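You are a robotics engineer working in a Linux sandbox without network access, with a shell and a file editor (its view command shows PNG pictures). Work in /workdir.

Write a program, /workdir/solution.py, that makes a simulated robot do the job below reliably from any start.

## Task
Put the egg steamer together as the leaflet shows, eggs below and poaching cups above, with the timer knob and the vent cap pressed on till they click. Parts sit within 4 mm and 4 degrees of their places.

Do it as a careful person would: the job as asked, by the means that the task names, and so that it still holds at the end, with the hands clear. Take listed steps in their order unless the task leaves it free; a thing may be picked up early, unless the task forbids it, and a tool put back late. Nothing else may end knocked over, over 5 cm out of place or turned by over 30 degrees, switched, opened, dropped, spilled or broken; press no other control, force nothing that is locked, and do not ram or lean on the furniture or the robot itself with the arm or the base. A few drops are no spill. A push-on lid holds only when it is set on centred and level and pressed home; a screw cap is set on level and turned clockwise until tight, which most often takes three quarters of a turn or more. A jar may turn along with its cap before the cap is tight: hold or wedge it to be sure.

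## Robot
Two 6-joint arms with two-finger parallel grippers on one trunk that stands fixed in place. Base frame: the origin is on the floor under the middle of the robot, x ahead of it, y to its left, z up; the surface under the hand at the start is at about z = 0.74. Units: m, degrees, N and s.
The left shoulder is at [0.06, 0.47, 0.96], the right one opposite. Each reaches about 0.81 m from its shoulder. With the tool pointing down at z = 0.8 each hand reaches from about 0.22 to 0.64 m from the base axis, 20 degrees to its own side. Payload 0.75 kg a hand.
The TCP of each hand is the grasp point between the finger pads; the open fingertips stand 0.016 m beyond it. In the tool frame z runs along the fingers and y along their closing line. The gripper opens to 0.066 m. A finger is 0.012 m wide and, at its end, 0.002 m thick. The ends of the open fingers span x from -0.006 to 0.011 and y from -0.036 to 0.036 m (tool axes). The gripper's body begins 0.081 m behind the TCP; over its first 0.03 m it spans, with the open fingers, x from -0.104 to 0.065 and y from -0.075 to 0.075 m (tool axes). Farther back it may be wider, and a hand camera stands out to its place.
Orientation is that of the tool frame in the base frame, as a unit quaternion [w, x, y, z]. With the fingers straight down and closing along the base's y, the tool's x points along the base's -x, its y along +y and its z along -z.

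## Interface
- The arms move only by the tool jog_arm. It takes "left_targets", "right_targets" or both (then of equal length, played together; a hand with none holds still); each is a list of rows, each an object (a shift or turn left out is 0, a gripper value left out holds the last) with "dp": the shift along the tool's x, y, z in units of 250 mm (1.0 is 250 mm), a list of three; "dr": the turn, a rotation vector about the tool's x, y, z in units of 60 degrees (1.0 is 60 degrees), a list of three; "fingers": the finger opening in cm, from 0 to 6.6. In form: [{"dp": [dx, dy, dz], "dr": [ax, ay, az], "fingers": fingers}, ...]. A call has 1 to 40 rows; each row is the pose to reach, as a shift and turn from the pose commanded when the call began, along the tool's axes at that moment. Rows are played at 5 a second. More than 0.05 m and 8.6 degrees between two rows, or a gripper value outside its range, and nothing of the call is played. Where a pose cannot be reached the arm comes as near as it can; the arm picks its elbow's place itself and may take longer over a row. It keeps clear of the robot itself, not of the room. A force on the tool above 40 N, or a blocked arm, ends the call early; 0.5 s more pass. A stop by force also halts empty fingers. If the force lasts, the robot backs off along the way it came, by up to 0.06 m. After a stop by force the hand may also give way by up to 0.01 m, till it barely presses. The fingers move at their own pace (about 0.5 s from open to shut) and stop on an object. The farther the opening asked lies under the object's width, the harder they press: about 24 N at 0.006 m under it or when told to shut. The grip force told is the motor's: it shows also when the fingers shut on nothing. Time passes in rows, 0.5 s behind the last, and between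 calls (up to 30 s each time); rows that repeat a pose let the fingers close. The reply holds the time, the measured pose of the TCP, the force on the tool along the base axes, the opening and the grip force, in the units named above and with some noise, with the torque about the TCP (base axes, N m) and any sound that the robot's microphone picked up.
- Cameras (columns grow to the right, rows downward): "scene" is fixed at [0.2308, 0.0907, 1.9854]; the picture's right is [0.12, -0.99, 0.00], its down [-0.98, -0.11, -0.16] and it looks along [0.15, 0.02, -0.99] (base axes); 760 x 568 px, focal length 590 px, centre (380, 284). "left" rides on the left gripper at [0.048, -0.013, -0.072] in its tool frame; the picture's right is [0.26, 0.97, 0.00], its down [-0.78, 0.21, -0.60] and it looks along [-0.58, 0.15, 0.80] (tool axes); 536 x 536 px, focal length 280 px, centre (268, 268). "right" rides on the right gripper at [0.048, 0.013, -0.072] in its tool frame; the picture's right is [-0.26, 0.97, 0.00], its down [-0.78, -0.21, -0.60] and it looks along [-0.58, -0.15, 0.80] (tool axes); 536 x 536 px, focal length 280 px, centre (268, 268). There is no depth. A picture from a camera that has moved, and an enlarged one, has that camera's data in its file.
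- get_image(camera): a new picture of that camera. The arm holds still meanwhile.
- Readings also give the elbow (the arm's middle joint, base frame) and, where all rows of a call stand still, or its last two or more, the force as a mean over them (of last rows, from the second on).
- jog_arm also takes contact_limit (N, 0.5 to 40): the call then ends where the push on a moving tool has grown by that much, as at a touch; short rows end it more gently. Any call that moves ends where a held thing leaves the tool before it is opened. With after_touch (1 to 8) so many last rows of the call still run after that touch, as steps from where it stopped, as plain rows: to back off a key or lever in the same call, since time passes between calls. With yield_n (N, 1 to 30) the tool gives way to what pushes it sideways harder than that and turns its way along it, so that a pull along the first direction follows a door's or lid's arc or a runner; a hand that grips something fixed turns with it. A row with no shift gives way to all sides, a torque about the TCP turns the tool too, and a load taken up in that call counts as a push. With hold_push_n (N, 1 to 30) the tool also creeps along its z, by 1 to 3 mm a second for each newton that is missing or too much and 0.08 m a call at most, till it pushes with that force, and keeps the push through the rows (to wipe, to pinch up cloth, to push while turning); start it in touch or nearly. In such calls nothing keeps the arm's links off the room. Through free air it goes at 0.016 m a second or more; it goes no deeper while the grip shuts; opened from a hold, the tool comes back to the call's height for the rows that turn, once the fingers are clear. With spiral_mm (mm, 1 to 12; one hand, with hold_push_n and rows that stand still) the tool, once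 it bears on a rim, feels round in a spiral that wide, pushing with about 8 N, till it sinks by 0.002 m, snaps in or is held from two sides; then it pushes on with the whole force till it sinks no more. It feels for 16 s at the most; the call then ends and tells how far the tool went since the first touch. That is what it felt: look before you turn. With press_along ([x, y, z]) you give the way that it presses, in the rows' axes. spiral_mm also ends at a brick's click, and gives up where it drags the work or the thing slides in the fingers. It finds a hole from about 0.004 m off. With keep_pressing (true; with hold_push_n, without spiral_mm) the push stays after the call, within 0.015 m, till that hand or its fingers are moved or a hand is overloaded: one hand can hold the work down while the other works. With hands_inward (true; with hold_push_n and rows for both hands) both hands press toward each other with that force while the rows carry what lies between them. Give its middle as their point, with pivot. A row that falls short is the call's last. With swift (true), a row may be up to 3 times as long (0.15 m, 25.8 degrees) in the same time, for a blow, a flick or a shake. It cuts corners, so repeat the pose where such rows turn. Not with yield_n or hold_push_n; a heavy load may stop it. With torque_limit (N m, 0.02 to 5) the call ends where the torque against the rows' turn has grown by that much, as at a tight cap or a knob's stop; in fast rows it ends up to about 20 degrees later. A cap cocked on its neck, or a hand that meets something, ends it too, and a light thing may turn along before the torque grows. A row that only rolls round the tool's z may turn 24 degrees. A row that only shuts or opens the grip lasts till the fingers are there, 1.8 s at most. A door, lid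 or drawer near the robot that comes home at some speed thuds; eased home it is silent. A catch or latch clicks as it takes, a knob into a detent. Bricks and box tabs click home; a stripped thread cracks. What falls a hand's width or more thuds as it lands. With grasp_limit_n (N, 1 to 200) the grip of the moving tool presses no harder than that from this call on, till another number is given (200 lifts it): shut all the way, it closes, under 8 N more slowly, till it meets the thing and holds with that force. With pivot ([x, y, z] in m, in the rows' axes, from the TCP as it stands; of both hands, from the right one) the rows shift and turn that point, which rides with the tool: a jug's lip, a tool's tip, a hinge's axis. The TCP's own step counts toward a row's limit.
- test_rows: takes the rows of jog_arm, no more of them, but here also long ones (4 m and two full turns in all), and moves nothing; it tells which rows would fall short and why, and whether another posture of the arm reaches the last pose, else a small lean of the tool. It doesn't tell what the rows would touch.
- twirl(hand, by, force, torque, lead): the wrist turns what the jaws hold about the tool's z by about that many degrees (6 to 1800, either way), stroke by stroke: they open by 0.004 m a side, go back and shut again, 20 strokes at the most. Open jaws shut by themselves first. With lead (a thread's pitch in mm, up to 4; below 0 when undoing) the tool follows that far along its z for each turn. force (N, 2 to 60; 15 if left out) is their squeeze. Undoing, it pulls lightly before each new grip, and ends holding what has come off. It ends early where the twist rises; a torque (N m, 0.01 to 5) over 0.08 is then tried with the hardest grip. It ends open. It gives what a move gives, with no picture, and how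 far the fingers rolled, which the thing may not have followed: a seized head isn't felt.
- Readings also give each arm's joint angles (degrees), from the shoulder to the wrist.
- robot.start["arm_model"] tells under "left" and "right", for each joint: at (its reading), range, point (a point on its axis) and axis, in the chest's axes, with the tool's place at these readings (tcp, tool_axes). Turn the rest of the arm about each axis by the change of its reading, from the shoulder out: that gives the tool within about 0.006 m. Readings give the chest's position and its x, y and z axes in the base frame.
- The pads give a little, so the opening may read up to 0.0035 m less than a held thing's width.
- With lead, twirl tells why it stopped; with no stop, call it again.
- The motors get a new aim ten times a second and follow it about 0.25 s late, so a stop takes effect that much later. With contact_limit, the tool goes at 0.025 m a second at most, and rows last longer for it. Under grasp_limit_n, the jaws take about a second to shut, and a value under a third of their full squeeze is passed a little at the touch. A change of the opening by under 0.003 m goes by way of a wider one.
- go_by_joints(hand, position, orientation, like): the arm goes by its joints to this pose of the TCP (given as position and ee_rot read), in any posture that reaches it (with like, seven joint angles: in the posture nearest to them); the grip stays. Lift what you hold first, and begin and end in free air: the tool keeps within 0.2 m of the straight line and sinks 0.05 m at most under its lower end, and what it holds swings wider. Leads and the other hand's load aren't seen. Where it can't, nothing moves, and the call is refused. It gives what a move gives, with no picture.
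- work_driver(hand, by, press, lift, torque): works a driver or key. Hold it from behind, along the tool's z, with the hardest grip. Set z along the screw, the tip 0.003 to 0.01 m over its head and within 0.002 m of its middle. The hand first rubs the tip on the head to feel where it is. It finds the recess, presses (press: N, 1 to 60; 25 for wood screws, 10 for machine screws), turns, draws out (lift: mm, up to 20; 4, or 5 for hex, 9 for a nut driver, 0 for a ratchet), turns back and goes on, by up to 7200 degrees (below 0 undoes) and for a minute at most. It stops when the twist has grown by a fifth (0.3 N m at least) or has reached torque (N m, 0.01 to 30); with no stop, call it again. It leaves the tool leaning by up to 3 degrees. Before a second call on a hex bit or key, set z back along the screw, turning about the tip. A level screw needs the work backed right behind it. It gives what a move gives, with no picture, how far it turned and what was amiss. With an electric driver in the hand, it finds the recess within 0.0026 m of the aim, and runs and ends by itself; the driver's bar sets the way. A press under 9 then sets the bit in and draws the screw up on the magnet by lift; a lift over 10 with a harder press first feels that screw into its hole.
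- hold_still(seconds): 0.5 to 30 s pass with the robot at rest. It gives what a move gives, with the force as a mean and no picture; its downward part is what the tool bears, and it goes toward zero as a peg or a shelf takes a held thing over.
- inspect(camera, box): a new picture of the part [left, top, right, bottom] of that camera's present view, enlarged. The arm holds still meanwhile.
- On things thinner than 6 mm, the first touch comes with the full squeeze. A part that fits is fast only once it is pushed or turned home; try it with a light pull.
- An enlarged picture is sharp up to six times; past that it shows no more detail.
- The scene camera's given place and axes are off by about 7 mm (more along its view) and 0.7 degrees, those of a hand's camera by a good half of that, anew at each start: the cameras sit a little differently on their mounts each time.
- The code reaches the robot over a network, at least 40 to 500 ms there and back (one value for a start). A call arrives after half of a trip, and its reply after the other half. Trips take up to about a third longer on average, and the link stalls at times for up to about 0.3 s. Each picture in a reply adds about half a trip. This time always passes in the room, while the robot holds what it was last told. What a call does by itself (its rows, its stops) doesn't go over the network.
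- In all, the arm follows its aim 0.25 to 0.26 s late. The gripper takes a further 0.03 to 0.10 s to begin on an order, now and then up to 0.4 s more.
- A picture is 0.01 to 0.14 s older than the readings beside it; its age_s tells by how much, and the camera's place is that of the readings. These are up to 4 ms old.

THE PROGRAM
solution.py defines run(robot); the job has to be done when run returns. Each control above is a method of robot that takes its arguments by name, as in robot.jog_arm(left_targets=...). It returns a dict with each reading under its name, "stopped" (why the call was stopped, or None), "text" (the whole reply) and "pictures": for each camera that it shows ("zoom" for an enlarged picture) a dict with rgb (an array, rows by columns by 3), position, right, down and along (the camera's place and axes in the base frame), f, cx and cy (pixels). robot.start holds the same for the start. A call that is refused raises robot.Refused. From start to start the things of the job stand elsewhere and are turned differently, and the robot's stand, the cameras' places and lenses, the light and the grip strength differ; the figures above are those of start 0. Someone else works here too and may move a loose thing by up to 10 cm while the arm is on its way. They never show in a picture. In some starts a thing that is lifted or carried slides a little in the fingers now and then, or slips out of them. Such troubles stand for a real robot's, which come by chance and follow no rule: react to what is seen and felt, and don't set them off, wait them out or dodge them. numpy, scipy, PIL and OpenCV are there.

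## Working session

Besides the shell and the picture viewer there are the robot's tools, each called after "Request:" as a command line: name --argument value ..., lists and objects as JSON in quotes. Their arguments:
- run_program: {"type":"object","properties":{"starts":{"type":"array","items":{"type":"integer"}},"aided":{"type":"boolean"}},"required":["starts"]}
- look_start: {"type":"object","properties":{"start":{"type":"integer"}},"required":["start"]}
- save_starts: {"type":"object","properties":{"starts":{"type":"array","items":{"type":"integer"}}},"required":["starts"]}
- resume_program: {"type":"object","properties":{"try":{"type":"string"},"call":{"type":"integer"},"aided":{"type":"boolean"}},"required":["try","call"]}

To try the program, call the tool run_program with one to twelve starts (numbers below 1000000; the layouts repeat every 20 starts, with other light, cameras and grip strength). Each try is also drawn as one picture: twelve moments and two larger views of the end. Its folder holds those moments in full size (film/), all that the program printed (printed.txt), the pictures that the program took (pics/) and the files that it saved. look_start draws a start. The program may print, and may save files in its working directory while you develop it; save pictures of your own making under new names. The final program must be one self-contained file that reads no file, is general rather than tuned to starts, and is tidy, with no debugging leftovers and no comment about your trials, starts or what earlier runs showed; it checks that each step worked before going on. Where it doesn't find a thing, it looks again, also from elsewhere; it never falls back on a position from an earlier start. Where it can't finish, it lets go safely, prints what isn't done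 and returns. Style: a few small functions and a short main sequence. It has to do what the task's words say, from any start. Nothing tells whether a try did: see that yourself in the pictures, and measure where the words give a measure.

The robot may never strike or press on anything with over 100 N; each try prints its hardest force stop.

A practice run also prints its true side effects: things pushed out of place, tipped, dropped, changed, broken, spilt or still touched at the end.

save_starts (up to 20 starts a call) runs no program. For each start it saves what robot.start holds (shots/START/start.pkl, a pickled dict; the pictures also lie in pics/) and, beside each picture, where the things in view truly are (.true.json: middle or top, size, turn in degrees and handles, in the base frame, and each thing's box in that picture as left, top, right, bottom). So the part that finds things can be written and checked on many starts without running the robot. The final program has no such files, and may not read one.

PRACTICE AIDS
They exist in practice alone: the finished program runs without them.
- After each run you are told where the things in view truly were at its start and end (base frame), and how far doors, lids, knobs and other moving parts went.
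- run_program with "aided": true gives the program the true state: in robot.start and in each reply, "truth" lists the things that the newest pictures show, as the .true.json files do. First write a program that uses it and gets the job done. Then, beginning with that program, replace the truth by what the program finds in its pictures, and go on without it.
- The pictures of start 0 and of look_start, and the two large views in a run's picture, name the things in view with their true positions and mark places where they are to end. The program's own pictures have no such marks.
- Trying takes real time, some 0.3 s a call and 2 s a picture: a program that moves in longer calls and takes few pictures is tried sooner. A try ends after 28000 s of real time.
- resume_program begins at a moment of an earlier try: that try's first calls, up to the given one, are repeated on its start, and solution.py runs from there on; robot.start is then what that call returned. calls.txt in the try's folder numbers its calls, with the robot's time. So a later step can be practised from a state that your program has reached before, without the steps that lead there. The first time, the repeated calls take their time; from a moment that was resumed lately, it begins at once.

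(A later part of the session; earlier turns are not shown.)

View /workdir/tmp/m.png

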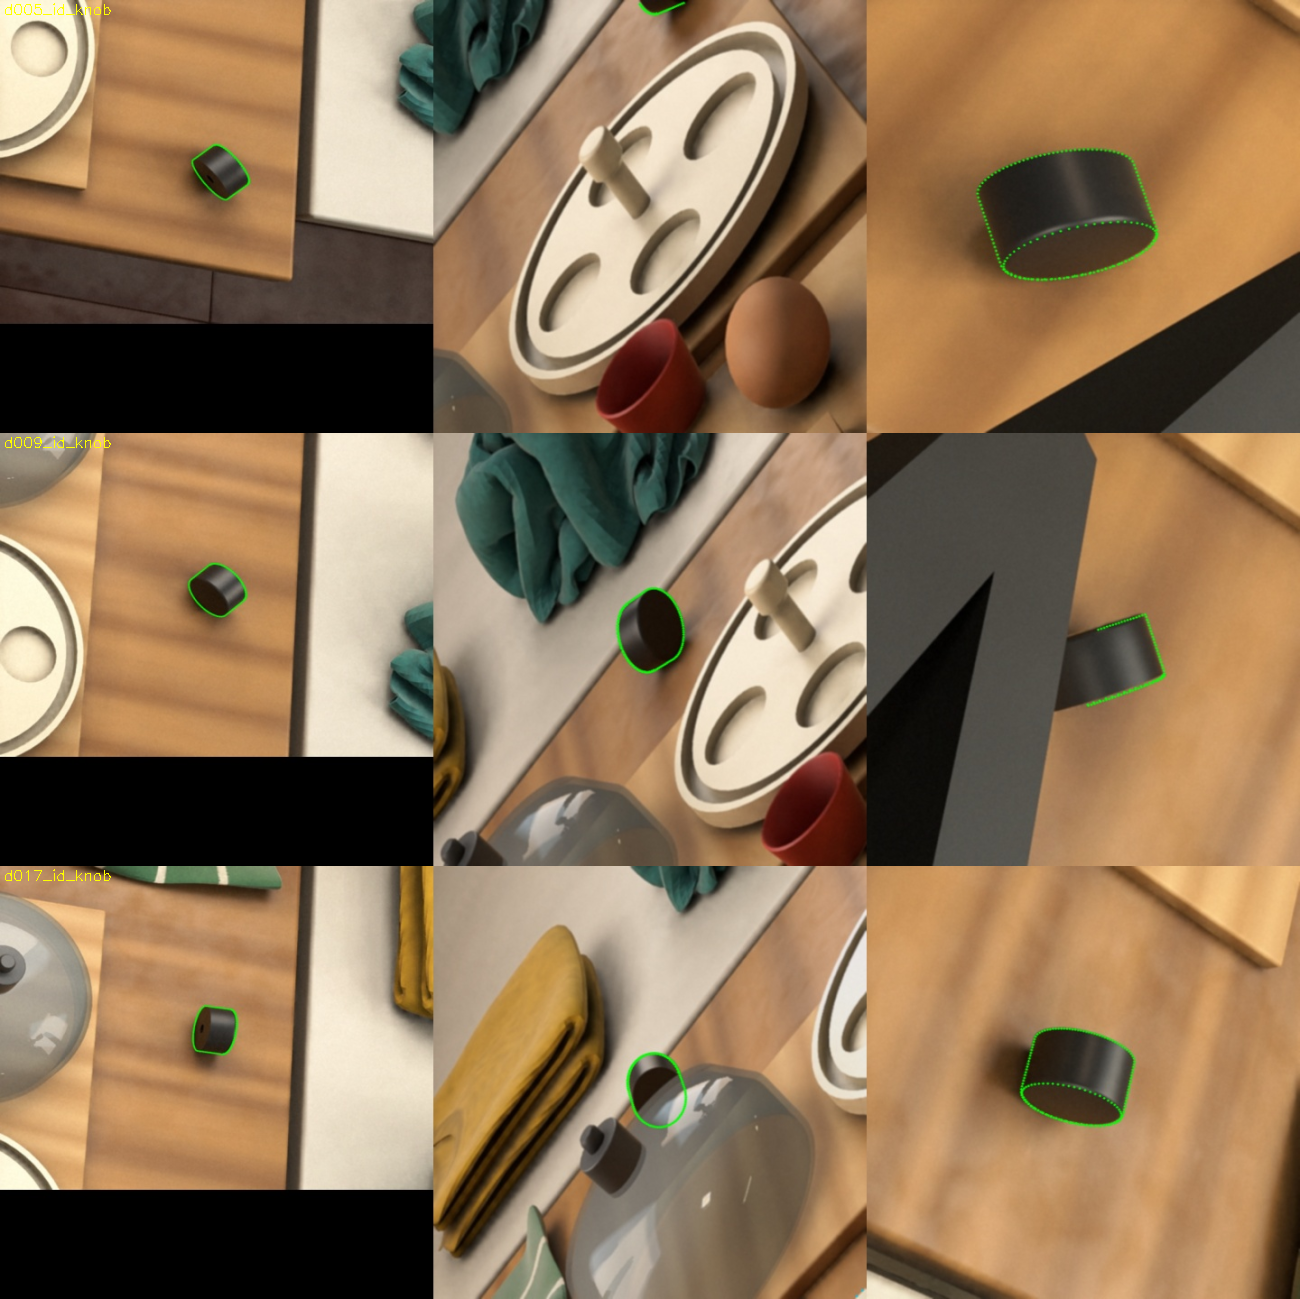

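View /workdir/tmp/m2.png

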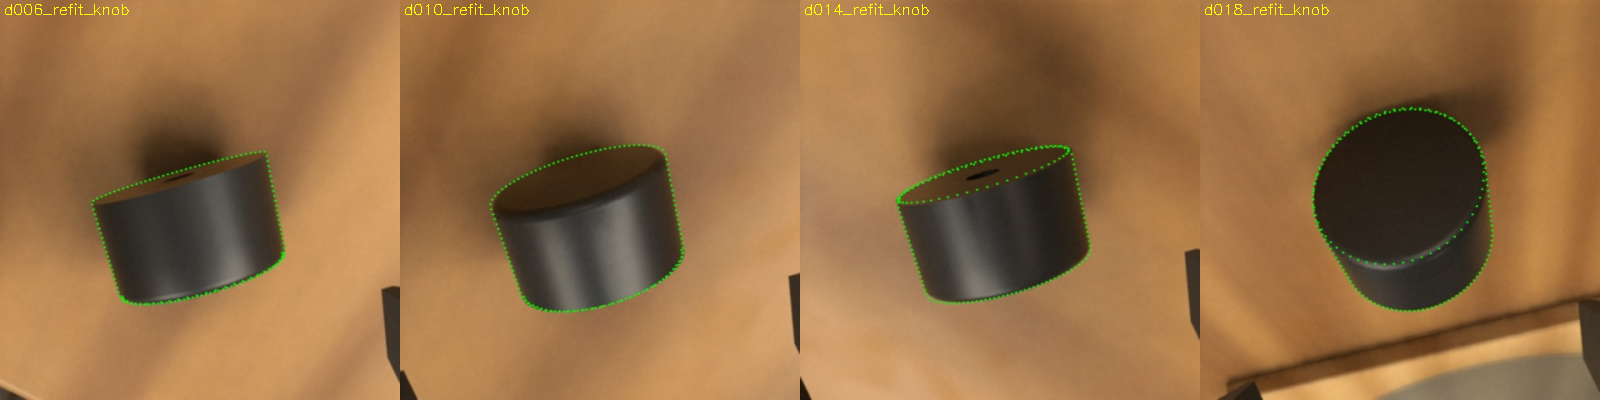

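```bash
cd /workdir; wc -l dev/*.py; cat dev/j_plan.py
```

```text
   106 dev/a_math.py
   169 dev/b_shape.py
   121 dev/c_parts.py
   220 dev/d_vision.py
   270 dev/e_arm.py
    87 dev/f_room.py
   130 dev/g_sight.py
   139 dev/h_find.py
   149 dev/i_bench.py
   262 dev/j_plan.py
   202 dev/k_act.py
   187 dev/l_job.py
    31 dev/x1.py
    60 dev/x10.py
    24 dev/x11.py
     7 dev/x12.py
    18 dev/x13.py
    31 dev/x2.py
    21 dev/x3.py
    74 dev/x4.py
    22 dev/x5.py
    15 dev/x6.py
    46 dev/x7.py
    16 dev/x8.py
    22 dev/x9.py
    56 dev/x_lib.py
   128 dev/z_debug.py
  2613 total
# ---------------------------------------------------------------- planning

# How a part is pinched: its width, the good grasps, and ever weaker ones for where there is no other way. A grasp
# is a height on the part's axis, the depth past the TCP that meets it, and the closing line's skew against square.
Pinch = collections.namedtuple("Pinch", "width good makeshift", defaults=[()])
PINCHES = {
    "knob": Pinch(35, [(13, 9, 0)], [(15, 13, 0)]), "beaker": Pinch(38, [(46, 6, 0), (32, 6, 0)], [(54, 13, 0)]),
    "egg": Pinch(41, [(26, 7, 0)], [(27, 6, -25), (27, 6, 25), (29, 14, 0), (35, 11, 0), (40, 10, 0)]),
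    "cup": Pinch(46, [(23, 8, 0)], [(26, 13, 0)]), "cap": Pinch(28, [(11, 9, 0)], [(13, 12, 0), (14, 15.5, 0)]),
    "rack": Pinch(17, [(55, 8, 0)]), "ring": Pinch(3, [(48, 6, 0)]), "tier": Pinch(17, [(49, 8, 0)]),
    "lid": Pinch(31, [(77, 9, 0)]), "base": Pinch(5, [(63, 12, 0)]),
}
EGG_ENDS = Pinch(57, [(28.5, 8, 90)])
WALLS = {"ring": (-83.5, 83.5), "base": (-88.6, 88.6)}  # these are pinched so far from their axis
# In the leaflet's order: what bears each part, its places and its height on that, and how deep it goes in.
SEATS = {
    "knob": ("base", [SPINDLE], 34, 11), "beaker": ("base", [WELL], 22, 12), "rack": ("base", [(0, 0)], 40, 12),
    "egg": ("rack", RACK_HOLES, 6.3, 4), "ring": ("base", [(0, 0)], 58, 7), "tier": ("ring", [(0, 0)], 53, 7),
    "cup": ("tier", TIER_POCKETS, 11, 6), "lid": ("tier", [(0, 0)], 11, 7), "cap": ("lid", [(0, 0)], 85, 8),
}
LEG_COST, BLOCKER_COST = 6, 16
Leg = collections.namedtuple("Leg", "arm first last stop")  # first and last are the tool's poses


class NoWay(Setback):
    """No hand can take a part where it has to go."""


class Stop:
    """A pose where a part may be taken or left. A seat rides on its support."""

    def __init__(self, offset, support=None, depth=0, cost=0):
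        self.offset, self.support, self.depth, self.cost = offset, support, depth, cost

    @property
    def pose(self):
        return self.support.pose @ self.offset if self.support else self.offset


def seats(kind, things):
    support, places, height, depth = SEATS[kind]
    return [Stop(shift(*at, height), of_kind(things, support)[0], depth) for at in places]


def opening_for(thing, margin=1):
    return thing.pinch.width + round(3 + 4 * margin)


@functools.cache
def spins(kind):
    """The turns that leave a part looking the same."""
    return np.array([rot_z(angle) for angle in range(0, 360, SYMMETRY.get(kind, 9))])


@functools.cache
def holds(kind, opening, *grasps):
    """The tool's poses in the part's frame, spins aside."""
    poses = np.reshape([rot_z(around) @ shift(0, aside, height) @ turn([skew, 0, 0]) @ rot_y(lean) @ shift(-2.4, 0, -depth)
                        for around in range(0, SYMMETRY.get(kind, 9), 9)
                        for aside in WALLS.get(kind, [0])
                        for height, depth, skew in grasps
                        for lean in (range(112, 249, 4) if kind in LARGE else range(0, 360, 6 if skew else 3))], (-1, 4, 4))
    return poses[gaps(poses, hand_shape(opening).skin, [Thing(kind, np.eye(4))])[:, 0] > 1]


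def backed_off(tools):
    """Where the hand looks from before it goes to these poses: the wrist raised, the fingers dipped."""
    dips = np.zeros_like(tools) + np.eye(4)
    dips[..., :3, :3] = Rotation.from_rotvec(tools[..., 2, :1] * [0, -9, 0], degrees=True).as_matrix()
    return shift(0, 0, 65) @ tools @ shift(0, 0, -HAND) @ dips @ shift(0, 0, HAND)


def strain(arm, tools, margin):
    """How awkward these tool poses are for an arm; infinite where it cannot work."""
    lean = np.degrees(np.arccos(np.clip(-tools[..., 2, 2], -1, 1)))
    slope = np.degrees(np.arcsin(np.clip(np.abs(tools[..., 2, 1]), 0, 1)))
    costs, level = np.full(lean.shape, np.inf), (lean < 72 - 5 * margin) & (slope < 30 - 8 * margin)
    q = arm.postures(tools[level])
    usable = within_limits(q, margin) & within_limits(arm.postures(backed_off(tools[level])), margin / 2)
    cost = ((lean[level] / 40) ** 2 + (slope[level] / 10) ** 2 + (q[:, 3] / 60) ** 2 + (q[:, 5] / 170) ** 2
            + np.exp((35 - q[:, 2]) / 6) + np.exp((q[:, 1] - 67) / 2) + np.exp((20 - q[:, 4]) / 8))
    costs[level] = np.where(usable, cost, np.inf)
    return costs


def hand_gaps(tools, opening, things):
    """The gaps that the hand leaves to each thing and the table as it comes to these poses."""
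    return np.min([gaps(poses, hand_shape(opening).skin, things, 12)
                   for poses in (tools, shift(0, 0, 18) @ tools, backed_off(tools))], axis=0)


def can_give_way(thing):
    return thing.kind in KIT and thing.kind not in LARGE and not thing.seated


def least_gap(margin):
    """The gap that the hand has to keep; with no margin at all it may brush."""
    return 1.5 * margin if margin else -1.8


def crowding(tools, part, things, margin):
    """The cost of the hand's nearness to things; small loose parts can be moved aside at a price."""
    room = hand_gaps(tools, opening_for(part, margin), things)
    in_the_way = (room < least_gap(margin)) & [*map(can_give_way, things), False]
    least = np.where(in_the_way, 12, room).min(1)
    nearness = 120 / (1 + np.maximum(least, 0)) ** 2 - 20 * np.minimum(least, 0)
    return np.where(least > least_gap(margin), nearness, np.inf) + BLOCKER_COST * in_the_way.sum(1)


def familiarity(tools, tried):
    """A cost for poses like those that have been tried in vain."""
    return sum(3 * np.exp(-(((tools - pose)[..., :3, :] / [0.7, 0.7, 0.7, 25]) ** 2).sum((-1, -2))) for pose in tried)


def cheapest_chain(table, goal_count):
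    """(stop, hold, next stop) steps from stop 0 to one of the next goal_count, and their cost.

    table holds the cost of taking or leaving the part at each stop with each hold.
    """
    to_go = np.full(len(table), np.inf)
    to_go[1:goal_count + 1] = 0
    for _ in range(4):
        holding = (table + to_go[:, None]).min(0)
        to_go = np.minimum(to_go, (table + holding).min(1) + LEG_COST)
    chain, here = [], 0
    while 0 < to_go[here] < np.inf:
        hold = np.argmin(table[here] + holding)
        chain.append((here, hold, np.argmin(table[:, hold] + to_go)))
        here = chain[-1][2]
    return chain, to_go[0]


class Route:
    """The cheapest way of a part to one of the goals, over rests where the hold or the hand changes."""

    def __init__(self, bench, thing, goals, rests, margin):
        self.thing, self.goals, self.margin, self.others = thing, goals, margin, without(bench.things, thing)
        holder = next((arm for arm in bench.arms if arm.load is thing), None)
        good, makeshift = (holds(thing.kind, opening_for(thing), *grasps) for grasps in thing.pinch[1:])
        special = [inv(holder.grasp)] if holder else makeshift if margin < 1 else []
        grips, stops = np.array([*special, *good]), [Stop(thing.pose), *goals, *rests]
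        spun = spins(thing.kind) @ grips[:, None]
        costs = np.array([[strain(arm, stop.pose @ spun, margin) + stop.cost for arm in bench.arms] for stop in stops])
        checked = {0} if holder else set()
        if holder:
            costs[0] = np.inf
            costs[0, bench.arms.index(holder), 0, 0] = 0
        else:
            costs[:, :, :len(special)] += LEG_COST * np.linspace(1, 2, len(special))[:, None]
        while True:
            chain, self.cost = cheapest_chain(costs.min(-1).reshape(len(stops), -1), len(goals))
            unchecked = {k for here, _, there in chain for k in (here, there)} - checked
            if not unchecked:
                break
            k = min(unchecked)
            usable = np.isfinite(costs[k]).any(0)
            tools = stops[k].pose @ spun[usable]
            costs[k][:, usable] += crowding(tools, thing, self.others, margin) + familiarity(tools, bench.tried)
            checked.add(k)
        self.legs = []
        for here, hold, there in chain:
            arm, grip = divmod(hold, len(grips))
            ends = [stops[k].pose @ spun[grip, costs[k, arm, grip].argmin()] for k in (here, there)]
            self.legs.append(Leg(bench.arms[arm], *ends, stops[there]))

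    def blockers(self):
        """The small parts that have to be moved aside first."""
        small = list(filter(can_give_way, self.others))
        tools = np.array([pose for leg in self.legs for pose in (leg.first, leg.last)])
        room = np.minimum(hand_gaps(tools, opening_for(self.thing, self.margin), small).min(0),
                          gaps([leg.stop.pose for leg in self.legs], self.thing.shape.skin, small).min(0) - 5)
        return [thing for thing, gap in zip(small, room) if gap < least_gap(self.margin)]


def level_spots(feet, things):
    """Points on the table and the boards where these feet stand level and safe."""
    tray, furniture = of_kind(things, "tray")[0], of_kind(things, "tray", "board")
    grid = apply(tray.pose, [(x, y, 0) for x in range(-66, 270, 11) for y in range(-594, 595, 22)])
    points = grid[:, None] + feet * [1, 1, 0]
    ground = np.where(apply(inv(tray.pose), points)[..., 0] > -102, 0, -TABLE)
    for level, thing in itertools.product((BOARD, 22), furniture):
        outside = thing.shape.distance(apply(inv(thing.pose), points + UP * (level - 4)))
        ground = np.where(outside < -3, level, np.where(outside < 3, level + 1, ground))
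    heights = ground.max(1)
    reach = np.where((ground == heights[:, None] // 2 * 2)[..., None], feet @ circle(1, 12).T, -99).max(1).min(1)
    return (grid + UP * (heights // 2 * 2)[:, None])[(reach > 18) & (heights < 22) & (np.abs(grid[:, 1]) < 430)]


def rests(thing, things):
    """Stops, well spread, where a part can be left for a while."""
    kind, others, found = thing.kind, without(things, thing), []
    parts = without(others, *of_kind(others, "tray", "board"))
    price = np.array([BLOCKER_COST / 2 if can_give_way(part) and kind in LARGE else 99 for part in parts])
    upright = [rot_z(angle) for angle in range(0, SYMMETRY.get(kind, 1), 24)]
    lying = [] if kind in LARGE else [turn(polar(LYING[kind], angle)) for angle in range(0, 360, 45)]
    for attitude in upright + lying:
        skin, on_side = apply(attitude, thing.shape.skin - UP * MIDDLE[kind]), tilt(attitude) > 1
        bottom = skin[:, 2].min()
        spots = level_spots(skin[skin[:, 2] < bottom + 1] if kind in LARGE else circle(24, 12), others)
        if kind == "egg":
            nests = apply(of_kind(things, "tray")[0].pose, [(*at, 22 - EGG_SINK[int(on_side)]) for at in HOLDER_HOLES])
            spots = np.vstack([nests, spots]) if on_side else nests
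        poses = np.array([shift(spot - UP * bottom) for spot in spots]) @ attitude @ shift(0, 0, -MIDDLE[kind])
        room = gaps(poses, thing.shape.skin, parts, 45)[:, :-1]
        may_roll = on_side & (spots[:, 2] < TABLE + BOARD + 2)
        costs = (room < 7) @ price + 12 / np.where(room < 7, 45, room).min(1) + on_side + 3 * may_roll
        for _ in range(8 if on_side else 60):
            best = costs.argmin()
            if costs[best] < 30:
                found.append(Stop(poses[best], depth=2, cost=costs[best]))
            costs[norm(spots - spots[best], axis=1) < (130 if on_side else 50)] = 99
    return found


def hardest_seat(bench, kind):
    """The free seat that is left when, of all filled, the one easiest to get at is emptied again and again."""
    fixed = [thing for thing in bench.things if not can_give_way(thing)]
    free = {seat: Thing(kind, seat.pose) for seat in seats(kind, fixed)
            if not any(part.seated and norm((seat.pose - part.pose)[:3, 3]) < 15 for part in of_kind(fixed, kind))}
    for filler in free.values():
        filler.seated = True

    def effort(seat):
        part = free[seat]
        tools = (seat.pose @ spins(kind) @ holds(kind, opening_for(part), *part.pinch.good)[:, None]).reshape(-1, 4, 4)
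        costs = np.min([strain(arm, tools, 1) for arm in bench.arms], axis=0)
        usable, others = np.isfinite(costs), fixed + without(free.values(), part)
        return np.min(costs[usable] + crowding(tools[usable], part, others, 1), initial=np.inf)
    while len(free) > 1:
        del free[min(free, key=effort)]
    return next(iter(free))


def best_route(bench, parts, goals, margins=(1, 0.6, 0.3)):
    """The route for whichever of the parts gets to a goal most easily, with the widest margin that leaves one."""
    for margin in margins:
        route = min((Route(bench, part, goals, [], margin) for part in parts), key=lambda route: route.cost)
        for part in parts:
            if route.cost > 2 * LEG_COST + (6 if len(route.legs) == 1 else BLOCKER_COST):
                route = min(route, Route(bench, part, goals, rests(part, bench.things), margin), key=lambda route: route.cost)
        if route.legs:
            return route
    raise NoWay(f"there is no way to move the {parts[0].kind}")


def next_route(bench, parts, goals):
    """The best route or, if that is blocked, the route that takes a blocker aside."""
    route = best_route(bench, parts, goals)
    needed = np.array([route.thing.middle] + [leg.stop.pose[:3, 3] for leg in route.legs])
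    for _ in range(3):
        for blocker in route.blockers()[:1]:
            aside = [stop for stop in rests(blocker, bench.things)
                     if norm((needed - stop.pose[:3, 3])[:, :2], axis=1).min() > parts[0].shape.radius + 50]
            route = best_route(bench, [blocker], aside)
    return route


def effort_to_take(bench, part):
    """The cost of taking hold of a part where it is; infinite if no hand can."""
    return Route(bench, part, [Stop(part.pose)], [], 0.3).cost
```

```bash
cd /workdir; cat dev/l_job.py; cat tmp/p1.py; cat tmp/par.sh; cat mk.sh
```

```text
# ---------------------------------------------------------------- the job

TOLERANCE = 4  # mm and degrees
SAG = {"egg": 1.65}  # an egg that leans goes on leaning slowly, so its tilt counts for more


def turn_error(thing, pose):
    return heading((inv(turned_like(pose, thing)) @ thing.pose)[:3, 0])


def misfit(thing, seat):
    """How far a part is from a seat, in mm or degrees, whichever is more."""
    leaning = tilt(inv(seat.pose) @ thing.pose) * SAG.get(thing.kind, 1)
    return max(norm(thing.middle - apply(seat.pose, UP * MIDDLE[thing.kind])), np.hypot(leaning, turn_error(thing, seat.pose)))


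def check_seats(bench, kind):
    """Measures the seated parts of a kind; those that are off count as loose again."""
    parts, places = [thing for thing in of_kind(bench.things, kind) if thing.seated], seats(kind, bench.things)
    views = bench.steamer_views(places[0].support, parts[0]) if parts else []
    for thing in parts:
        found = bench.refit(thing, views)
        seat = min(places, key=lambda seat: misfit(thing, seat))
        limit = TOLERANCE if thing.approved or thing.seatings > 1 else TOLERANCE - 0.5
        thing.seated = thing.approved = misfit(thing, seat) < limit and found or thing.clicked
        if thing.seated and kind in LARGE:
            thing.pose = levelled(thing, seat.pose)
    return all(thing.seated for thing in parts)


def take_by_ends(bench, egg):
    """Takes an egg that has rolled against something to a free spot; tells whether there is a way."""
    egg.pinch = EGG_ENDS
    try:
        carry(bench, next_route(bench, [egg], rests(egg, bench.things)))
    except NoWay:
        return False
    finally:
        egg.pinch = PINCHES["egg"]
    return True


def slide_base_from(bench, part):
    """Slides the base a little from where it first stood, so that a hand gets at a part; tells whether that helps."""
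    base, present = bench.base, bench.base.pose
    neighbours = [thing for thing in without(bench.things, base) if not thing.seated]

    def cost(pose):
        if gaps([pose], base.shape.skin, neighbours)[0, :-1].min() < 4:
            return np.inf
        bench.move(base, pose)
        effort = effort_to_take(bench, part)
        bench.move(base, present)
        return effort

    goal = min((shift(offset) @ bench.home for radius in (20, 32) for offset in circle(radius, 36)), key=cost)
    helps = cost(goal) < np.inf
    if helps:
        slide(bench, base, goal)
    return helps


def unseat(bench, kind):
    """Lets the seated parts of a kind be moved again; tells whether there were any."""
    parts = [thing for thing in of_kind(bench.things, kind) if thing.seated]
    for thing in parts:
        thing.seated = thing.approved = False
    return bool(parts)


def make_room(bench, part):
    """Does something for a part that no hand can get at; tells whether there was anything to do."""
    if part.kind == "egg" and tilt(part.pose) > 60 and take_by_ends(bench, part):
        return True
    on_steamer = norm((part.middle - bench.base.middle)[:2]) < 91
    return unseat(bench, part.kind) if on_steamer else slide_base_from(bench, part)


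def set_in(bench, kind):
    """Works on the parts of one kind, those that are hemmed in first, until all of them are seen to sit right."""
    fewest, urgent = np.inf, []
    for _ in range(6 + 4 * KIT[kind]):
        bench.review(kind)
        if not check_seats(bench, kind):
            bench.review(kind)
        loose = [thing for thing in of_kind(bench.things, kind) if not thing.seated]
        if not loose:
            return
        if len(loose) < fewest:
            fewest, bench.tried = len(loose), []
        hemmed_in = [thing for thing in loose if effort_to_take(bench, thing) == np.inf]
        if hemmed_in and make_room(bench, hemmed_in[0]):
            urgent = hemmed_in[:1]
            continue
        urgent = [thing for thing in without(loose, *hemmed_in) if thing in urgent]
        try:
            carry(bench, next_route(bench, urgent or loose, [hardest_seat(bench, kind)]))
        except NoWay:
            if hemmed_in or not unseat(bench, kind):
                raise
    raise Setback(f"the {kind} does not come to sit right")


def press_home(bench, kind):
    """Presses a push-on part until it has clicked."""
    thing = of_kind(bench.things, kind)[0]
    for _ in range(2):
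        if not thing.clicked:
            press(bench, thing)
            set_in(bench, kind)
    if not thing.clicked:
        raise Setback(f"the {kind} does not click")


def straighten(bench, kind):
    """Sees that the work on one kind has not pushed the stack off the base's axis.

    If it has, the top part is slid back, and a little past the axis to draw its support along.
    """
    base, stack = bench.base, [of_kind(bench.things, name)[0] for name in (kind, SEATS[kind][0]) if name in LARGE]
    for limit in (3.1, 3.5, TOLERANCE):
        if all(norm(off_axis(thing, base)) + 0.85 * abs(turn_error(thing, base.pose)) < limit for thing in stack):
            return
        if limit < TOLERANCE:
            seat = seats(stack[0].kind, bench.things)[0]
            slide(bench, stack[0], shift(-1.4 * off_axis(seat.support, base)) @ turned_like(seat.pose, stack[0]))
            set_in(bench, kind)
    raise Setback(f"the {stack[0].kind} stays off the base's axis")


def assemble(bench, kind):
    """Does one step of the leaflet."""
    set_in(bench, kind)
    if kind in PUSH_ON:
        press_home(bench, kind)
    straighten(bench, kind)


def is_shaky(egg, tray):
    """Whether an egg stands on end on a board, where the first jolt would set it rolling."""
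    from_holes = norm(apply(inv(tray.pose), egg.middle)[:2] - HOLDER_HOLES, axis=1)
    return tilt(egg.pose) < 15 and egg.pose[2, 3] > TABLE + BOARD / 2 and from_holes.min() > 15


def secure_eggs(bench):
    """Moves shaky eggs into the holder, those near the table's edge first."""
    for _ in range(KIT["egg"]):
        bench.review("egg")
        shaky = [egg for egg in of_kind(bench.things, "egg") if is_shaky(egg, of_kind(bench.things, "tray")[0])]
        if not shaky:
            return
        egg = min(shaky, key=lambda egg: egg.middle[0])
        carry(bench, next_route(bench, [egg], [stop for stop in rests(egg, bench.things) if tilt(stop.pose) < 1]))


def prepare(bench):
    """Finds everything on the table and calibrates the arms against the base."""
    for arm in bench.arms:
        arm.go_by_joints(arm.joints)
    bench.park()
    bench.find_base()
    bench.take_stock()
    for arm in bench.arms:
        calibrate(bench.eyes, arm, bench.base, bench.things)


def succeeds(step, bench, *arguments):
    """Does a step; after a setback that it cannot get over, lets go and begins it afresh, twice at most."""
    for _ in range(3):
        try:
            step(bench, *arguments)
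            return True
        except Setback as setback:
            print("Setback:", setback)
            let_go(bench)
            for thing in bench.things:
                thing.glimpse = None
    return False


def run(robot):
    bench, to_do = Bench(robot), list(SEATS)
    if succeeds(prepare, bench):
        succeeds(secure_eggs, bench)
        while to_do and succeeds(assemble, bench, to_do[0]):
            to_do.pop(0)
    print(f"Not done: {', '.join(to_do)}." if to_do else "The steamer is assembled.")
from runlog import *
def bench_of(n):
    d=Data(n);b=Bench(d)
    for a,e in zip(b.arms,d.P[-1]['errors']): a.errors=e
    b.things=[Thing('trunk',np.eye(4))]+[Thing(*f) for f in pickle.load(open(f'furn{n}.pkl','rb'))]+[Thing(k,p) for k,p in pickle.load(open(f'fine{n}.pkl','rb')) if k not in FURNITURE]
    b.base=of_kind(b.things,'base')[0]
    return b
def lean(T): return 180-tilt(T)
def dry(b,kinds=SEATS,secure=True):
    S=[];t0=time.time();b.home=b.base.pose;b.review=lambda k:None;lib.check_seats=lambda b,k:True
    def carry(b,r):
        L=r.legs[0];S.append('%s%s%s%d/%d%s%s'%('E'*(r.thing.pinch is EGG_ENDS),'['+r.thing.kind+']' if r.thing.kind!=K[0] else '',L.arm.side[0],lean(L.first),lean(L.last),'=%.0f'%(r.cost-6) if L.stop.support else ('~' if L.stop.pose[2,3]<778 else 'u') if tilt(L.stop.pose)>9 else '>','' if r.margin==1 else '(m%s)'%r.margin))
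        r.thing.pose=L.stop.pose;r.thing.seated=L.stop.support is not None
    def sl(b,t,g):
        r=Route(b,t,[Stop(t.pose)],[],.6);S.append('slide%s=%.0f'%((g-t.pose)[:2,3],r.cost));b.move(t,g)
    lib.carry,lib.slide=carry,sl;K=[None]
    if secure: secure_eggs(b)
    for kind in kinds:
        S.append(kind+':');K[0]=kind
        try: set_in(b,kind)
        except Setback as e: S.append('FAIL '+str(e));break
        if kind in('egg','cup','cap'):
            t=of_kind(b.things,SEATS[kind][0])[0];S.append('SL%.0f'%(Route(b,t,[Stop(t.pose@rot_z(4))],[],.6).cost-6))
    return '%ds '%(time.time()-t0)+' '.join(S)
if __name__=='__main__':
    for n in map(int,sys.argv[1:]): print(n,dry(bench_of(n)),flush=True)
#!/bin/bash
# par.sh script : run on starts 20..39 in two halves
cd /workdir/tmp; cat ../dev/[a-w]_*.py > lib.py; export NOCAT=1 OMP_NUM_THREADS=1 OPENBLAS_NUM_THREADS=1
python $1 $(seq 20 29) > o1.txt 2>&1 & python $1 $(seq 30 39) > o2.txt 2>&1; wait; cat o1.txt o2.txt
#!/bin/bash
cd /workdir; if [ "$1" = final ]; then cat dev/[a-w]_*.py > solution.py; else cat dev/[a-w]_*.py dev/z_debug.py $2 > solution.py; fi; python -c "import ast;ast.parse(open('/workdir/solution.py').read())"; wc -l solution.py
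```

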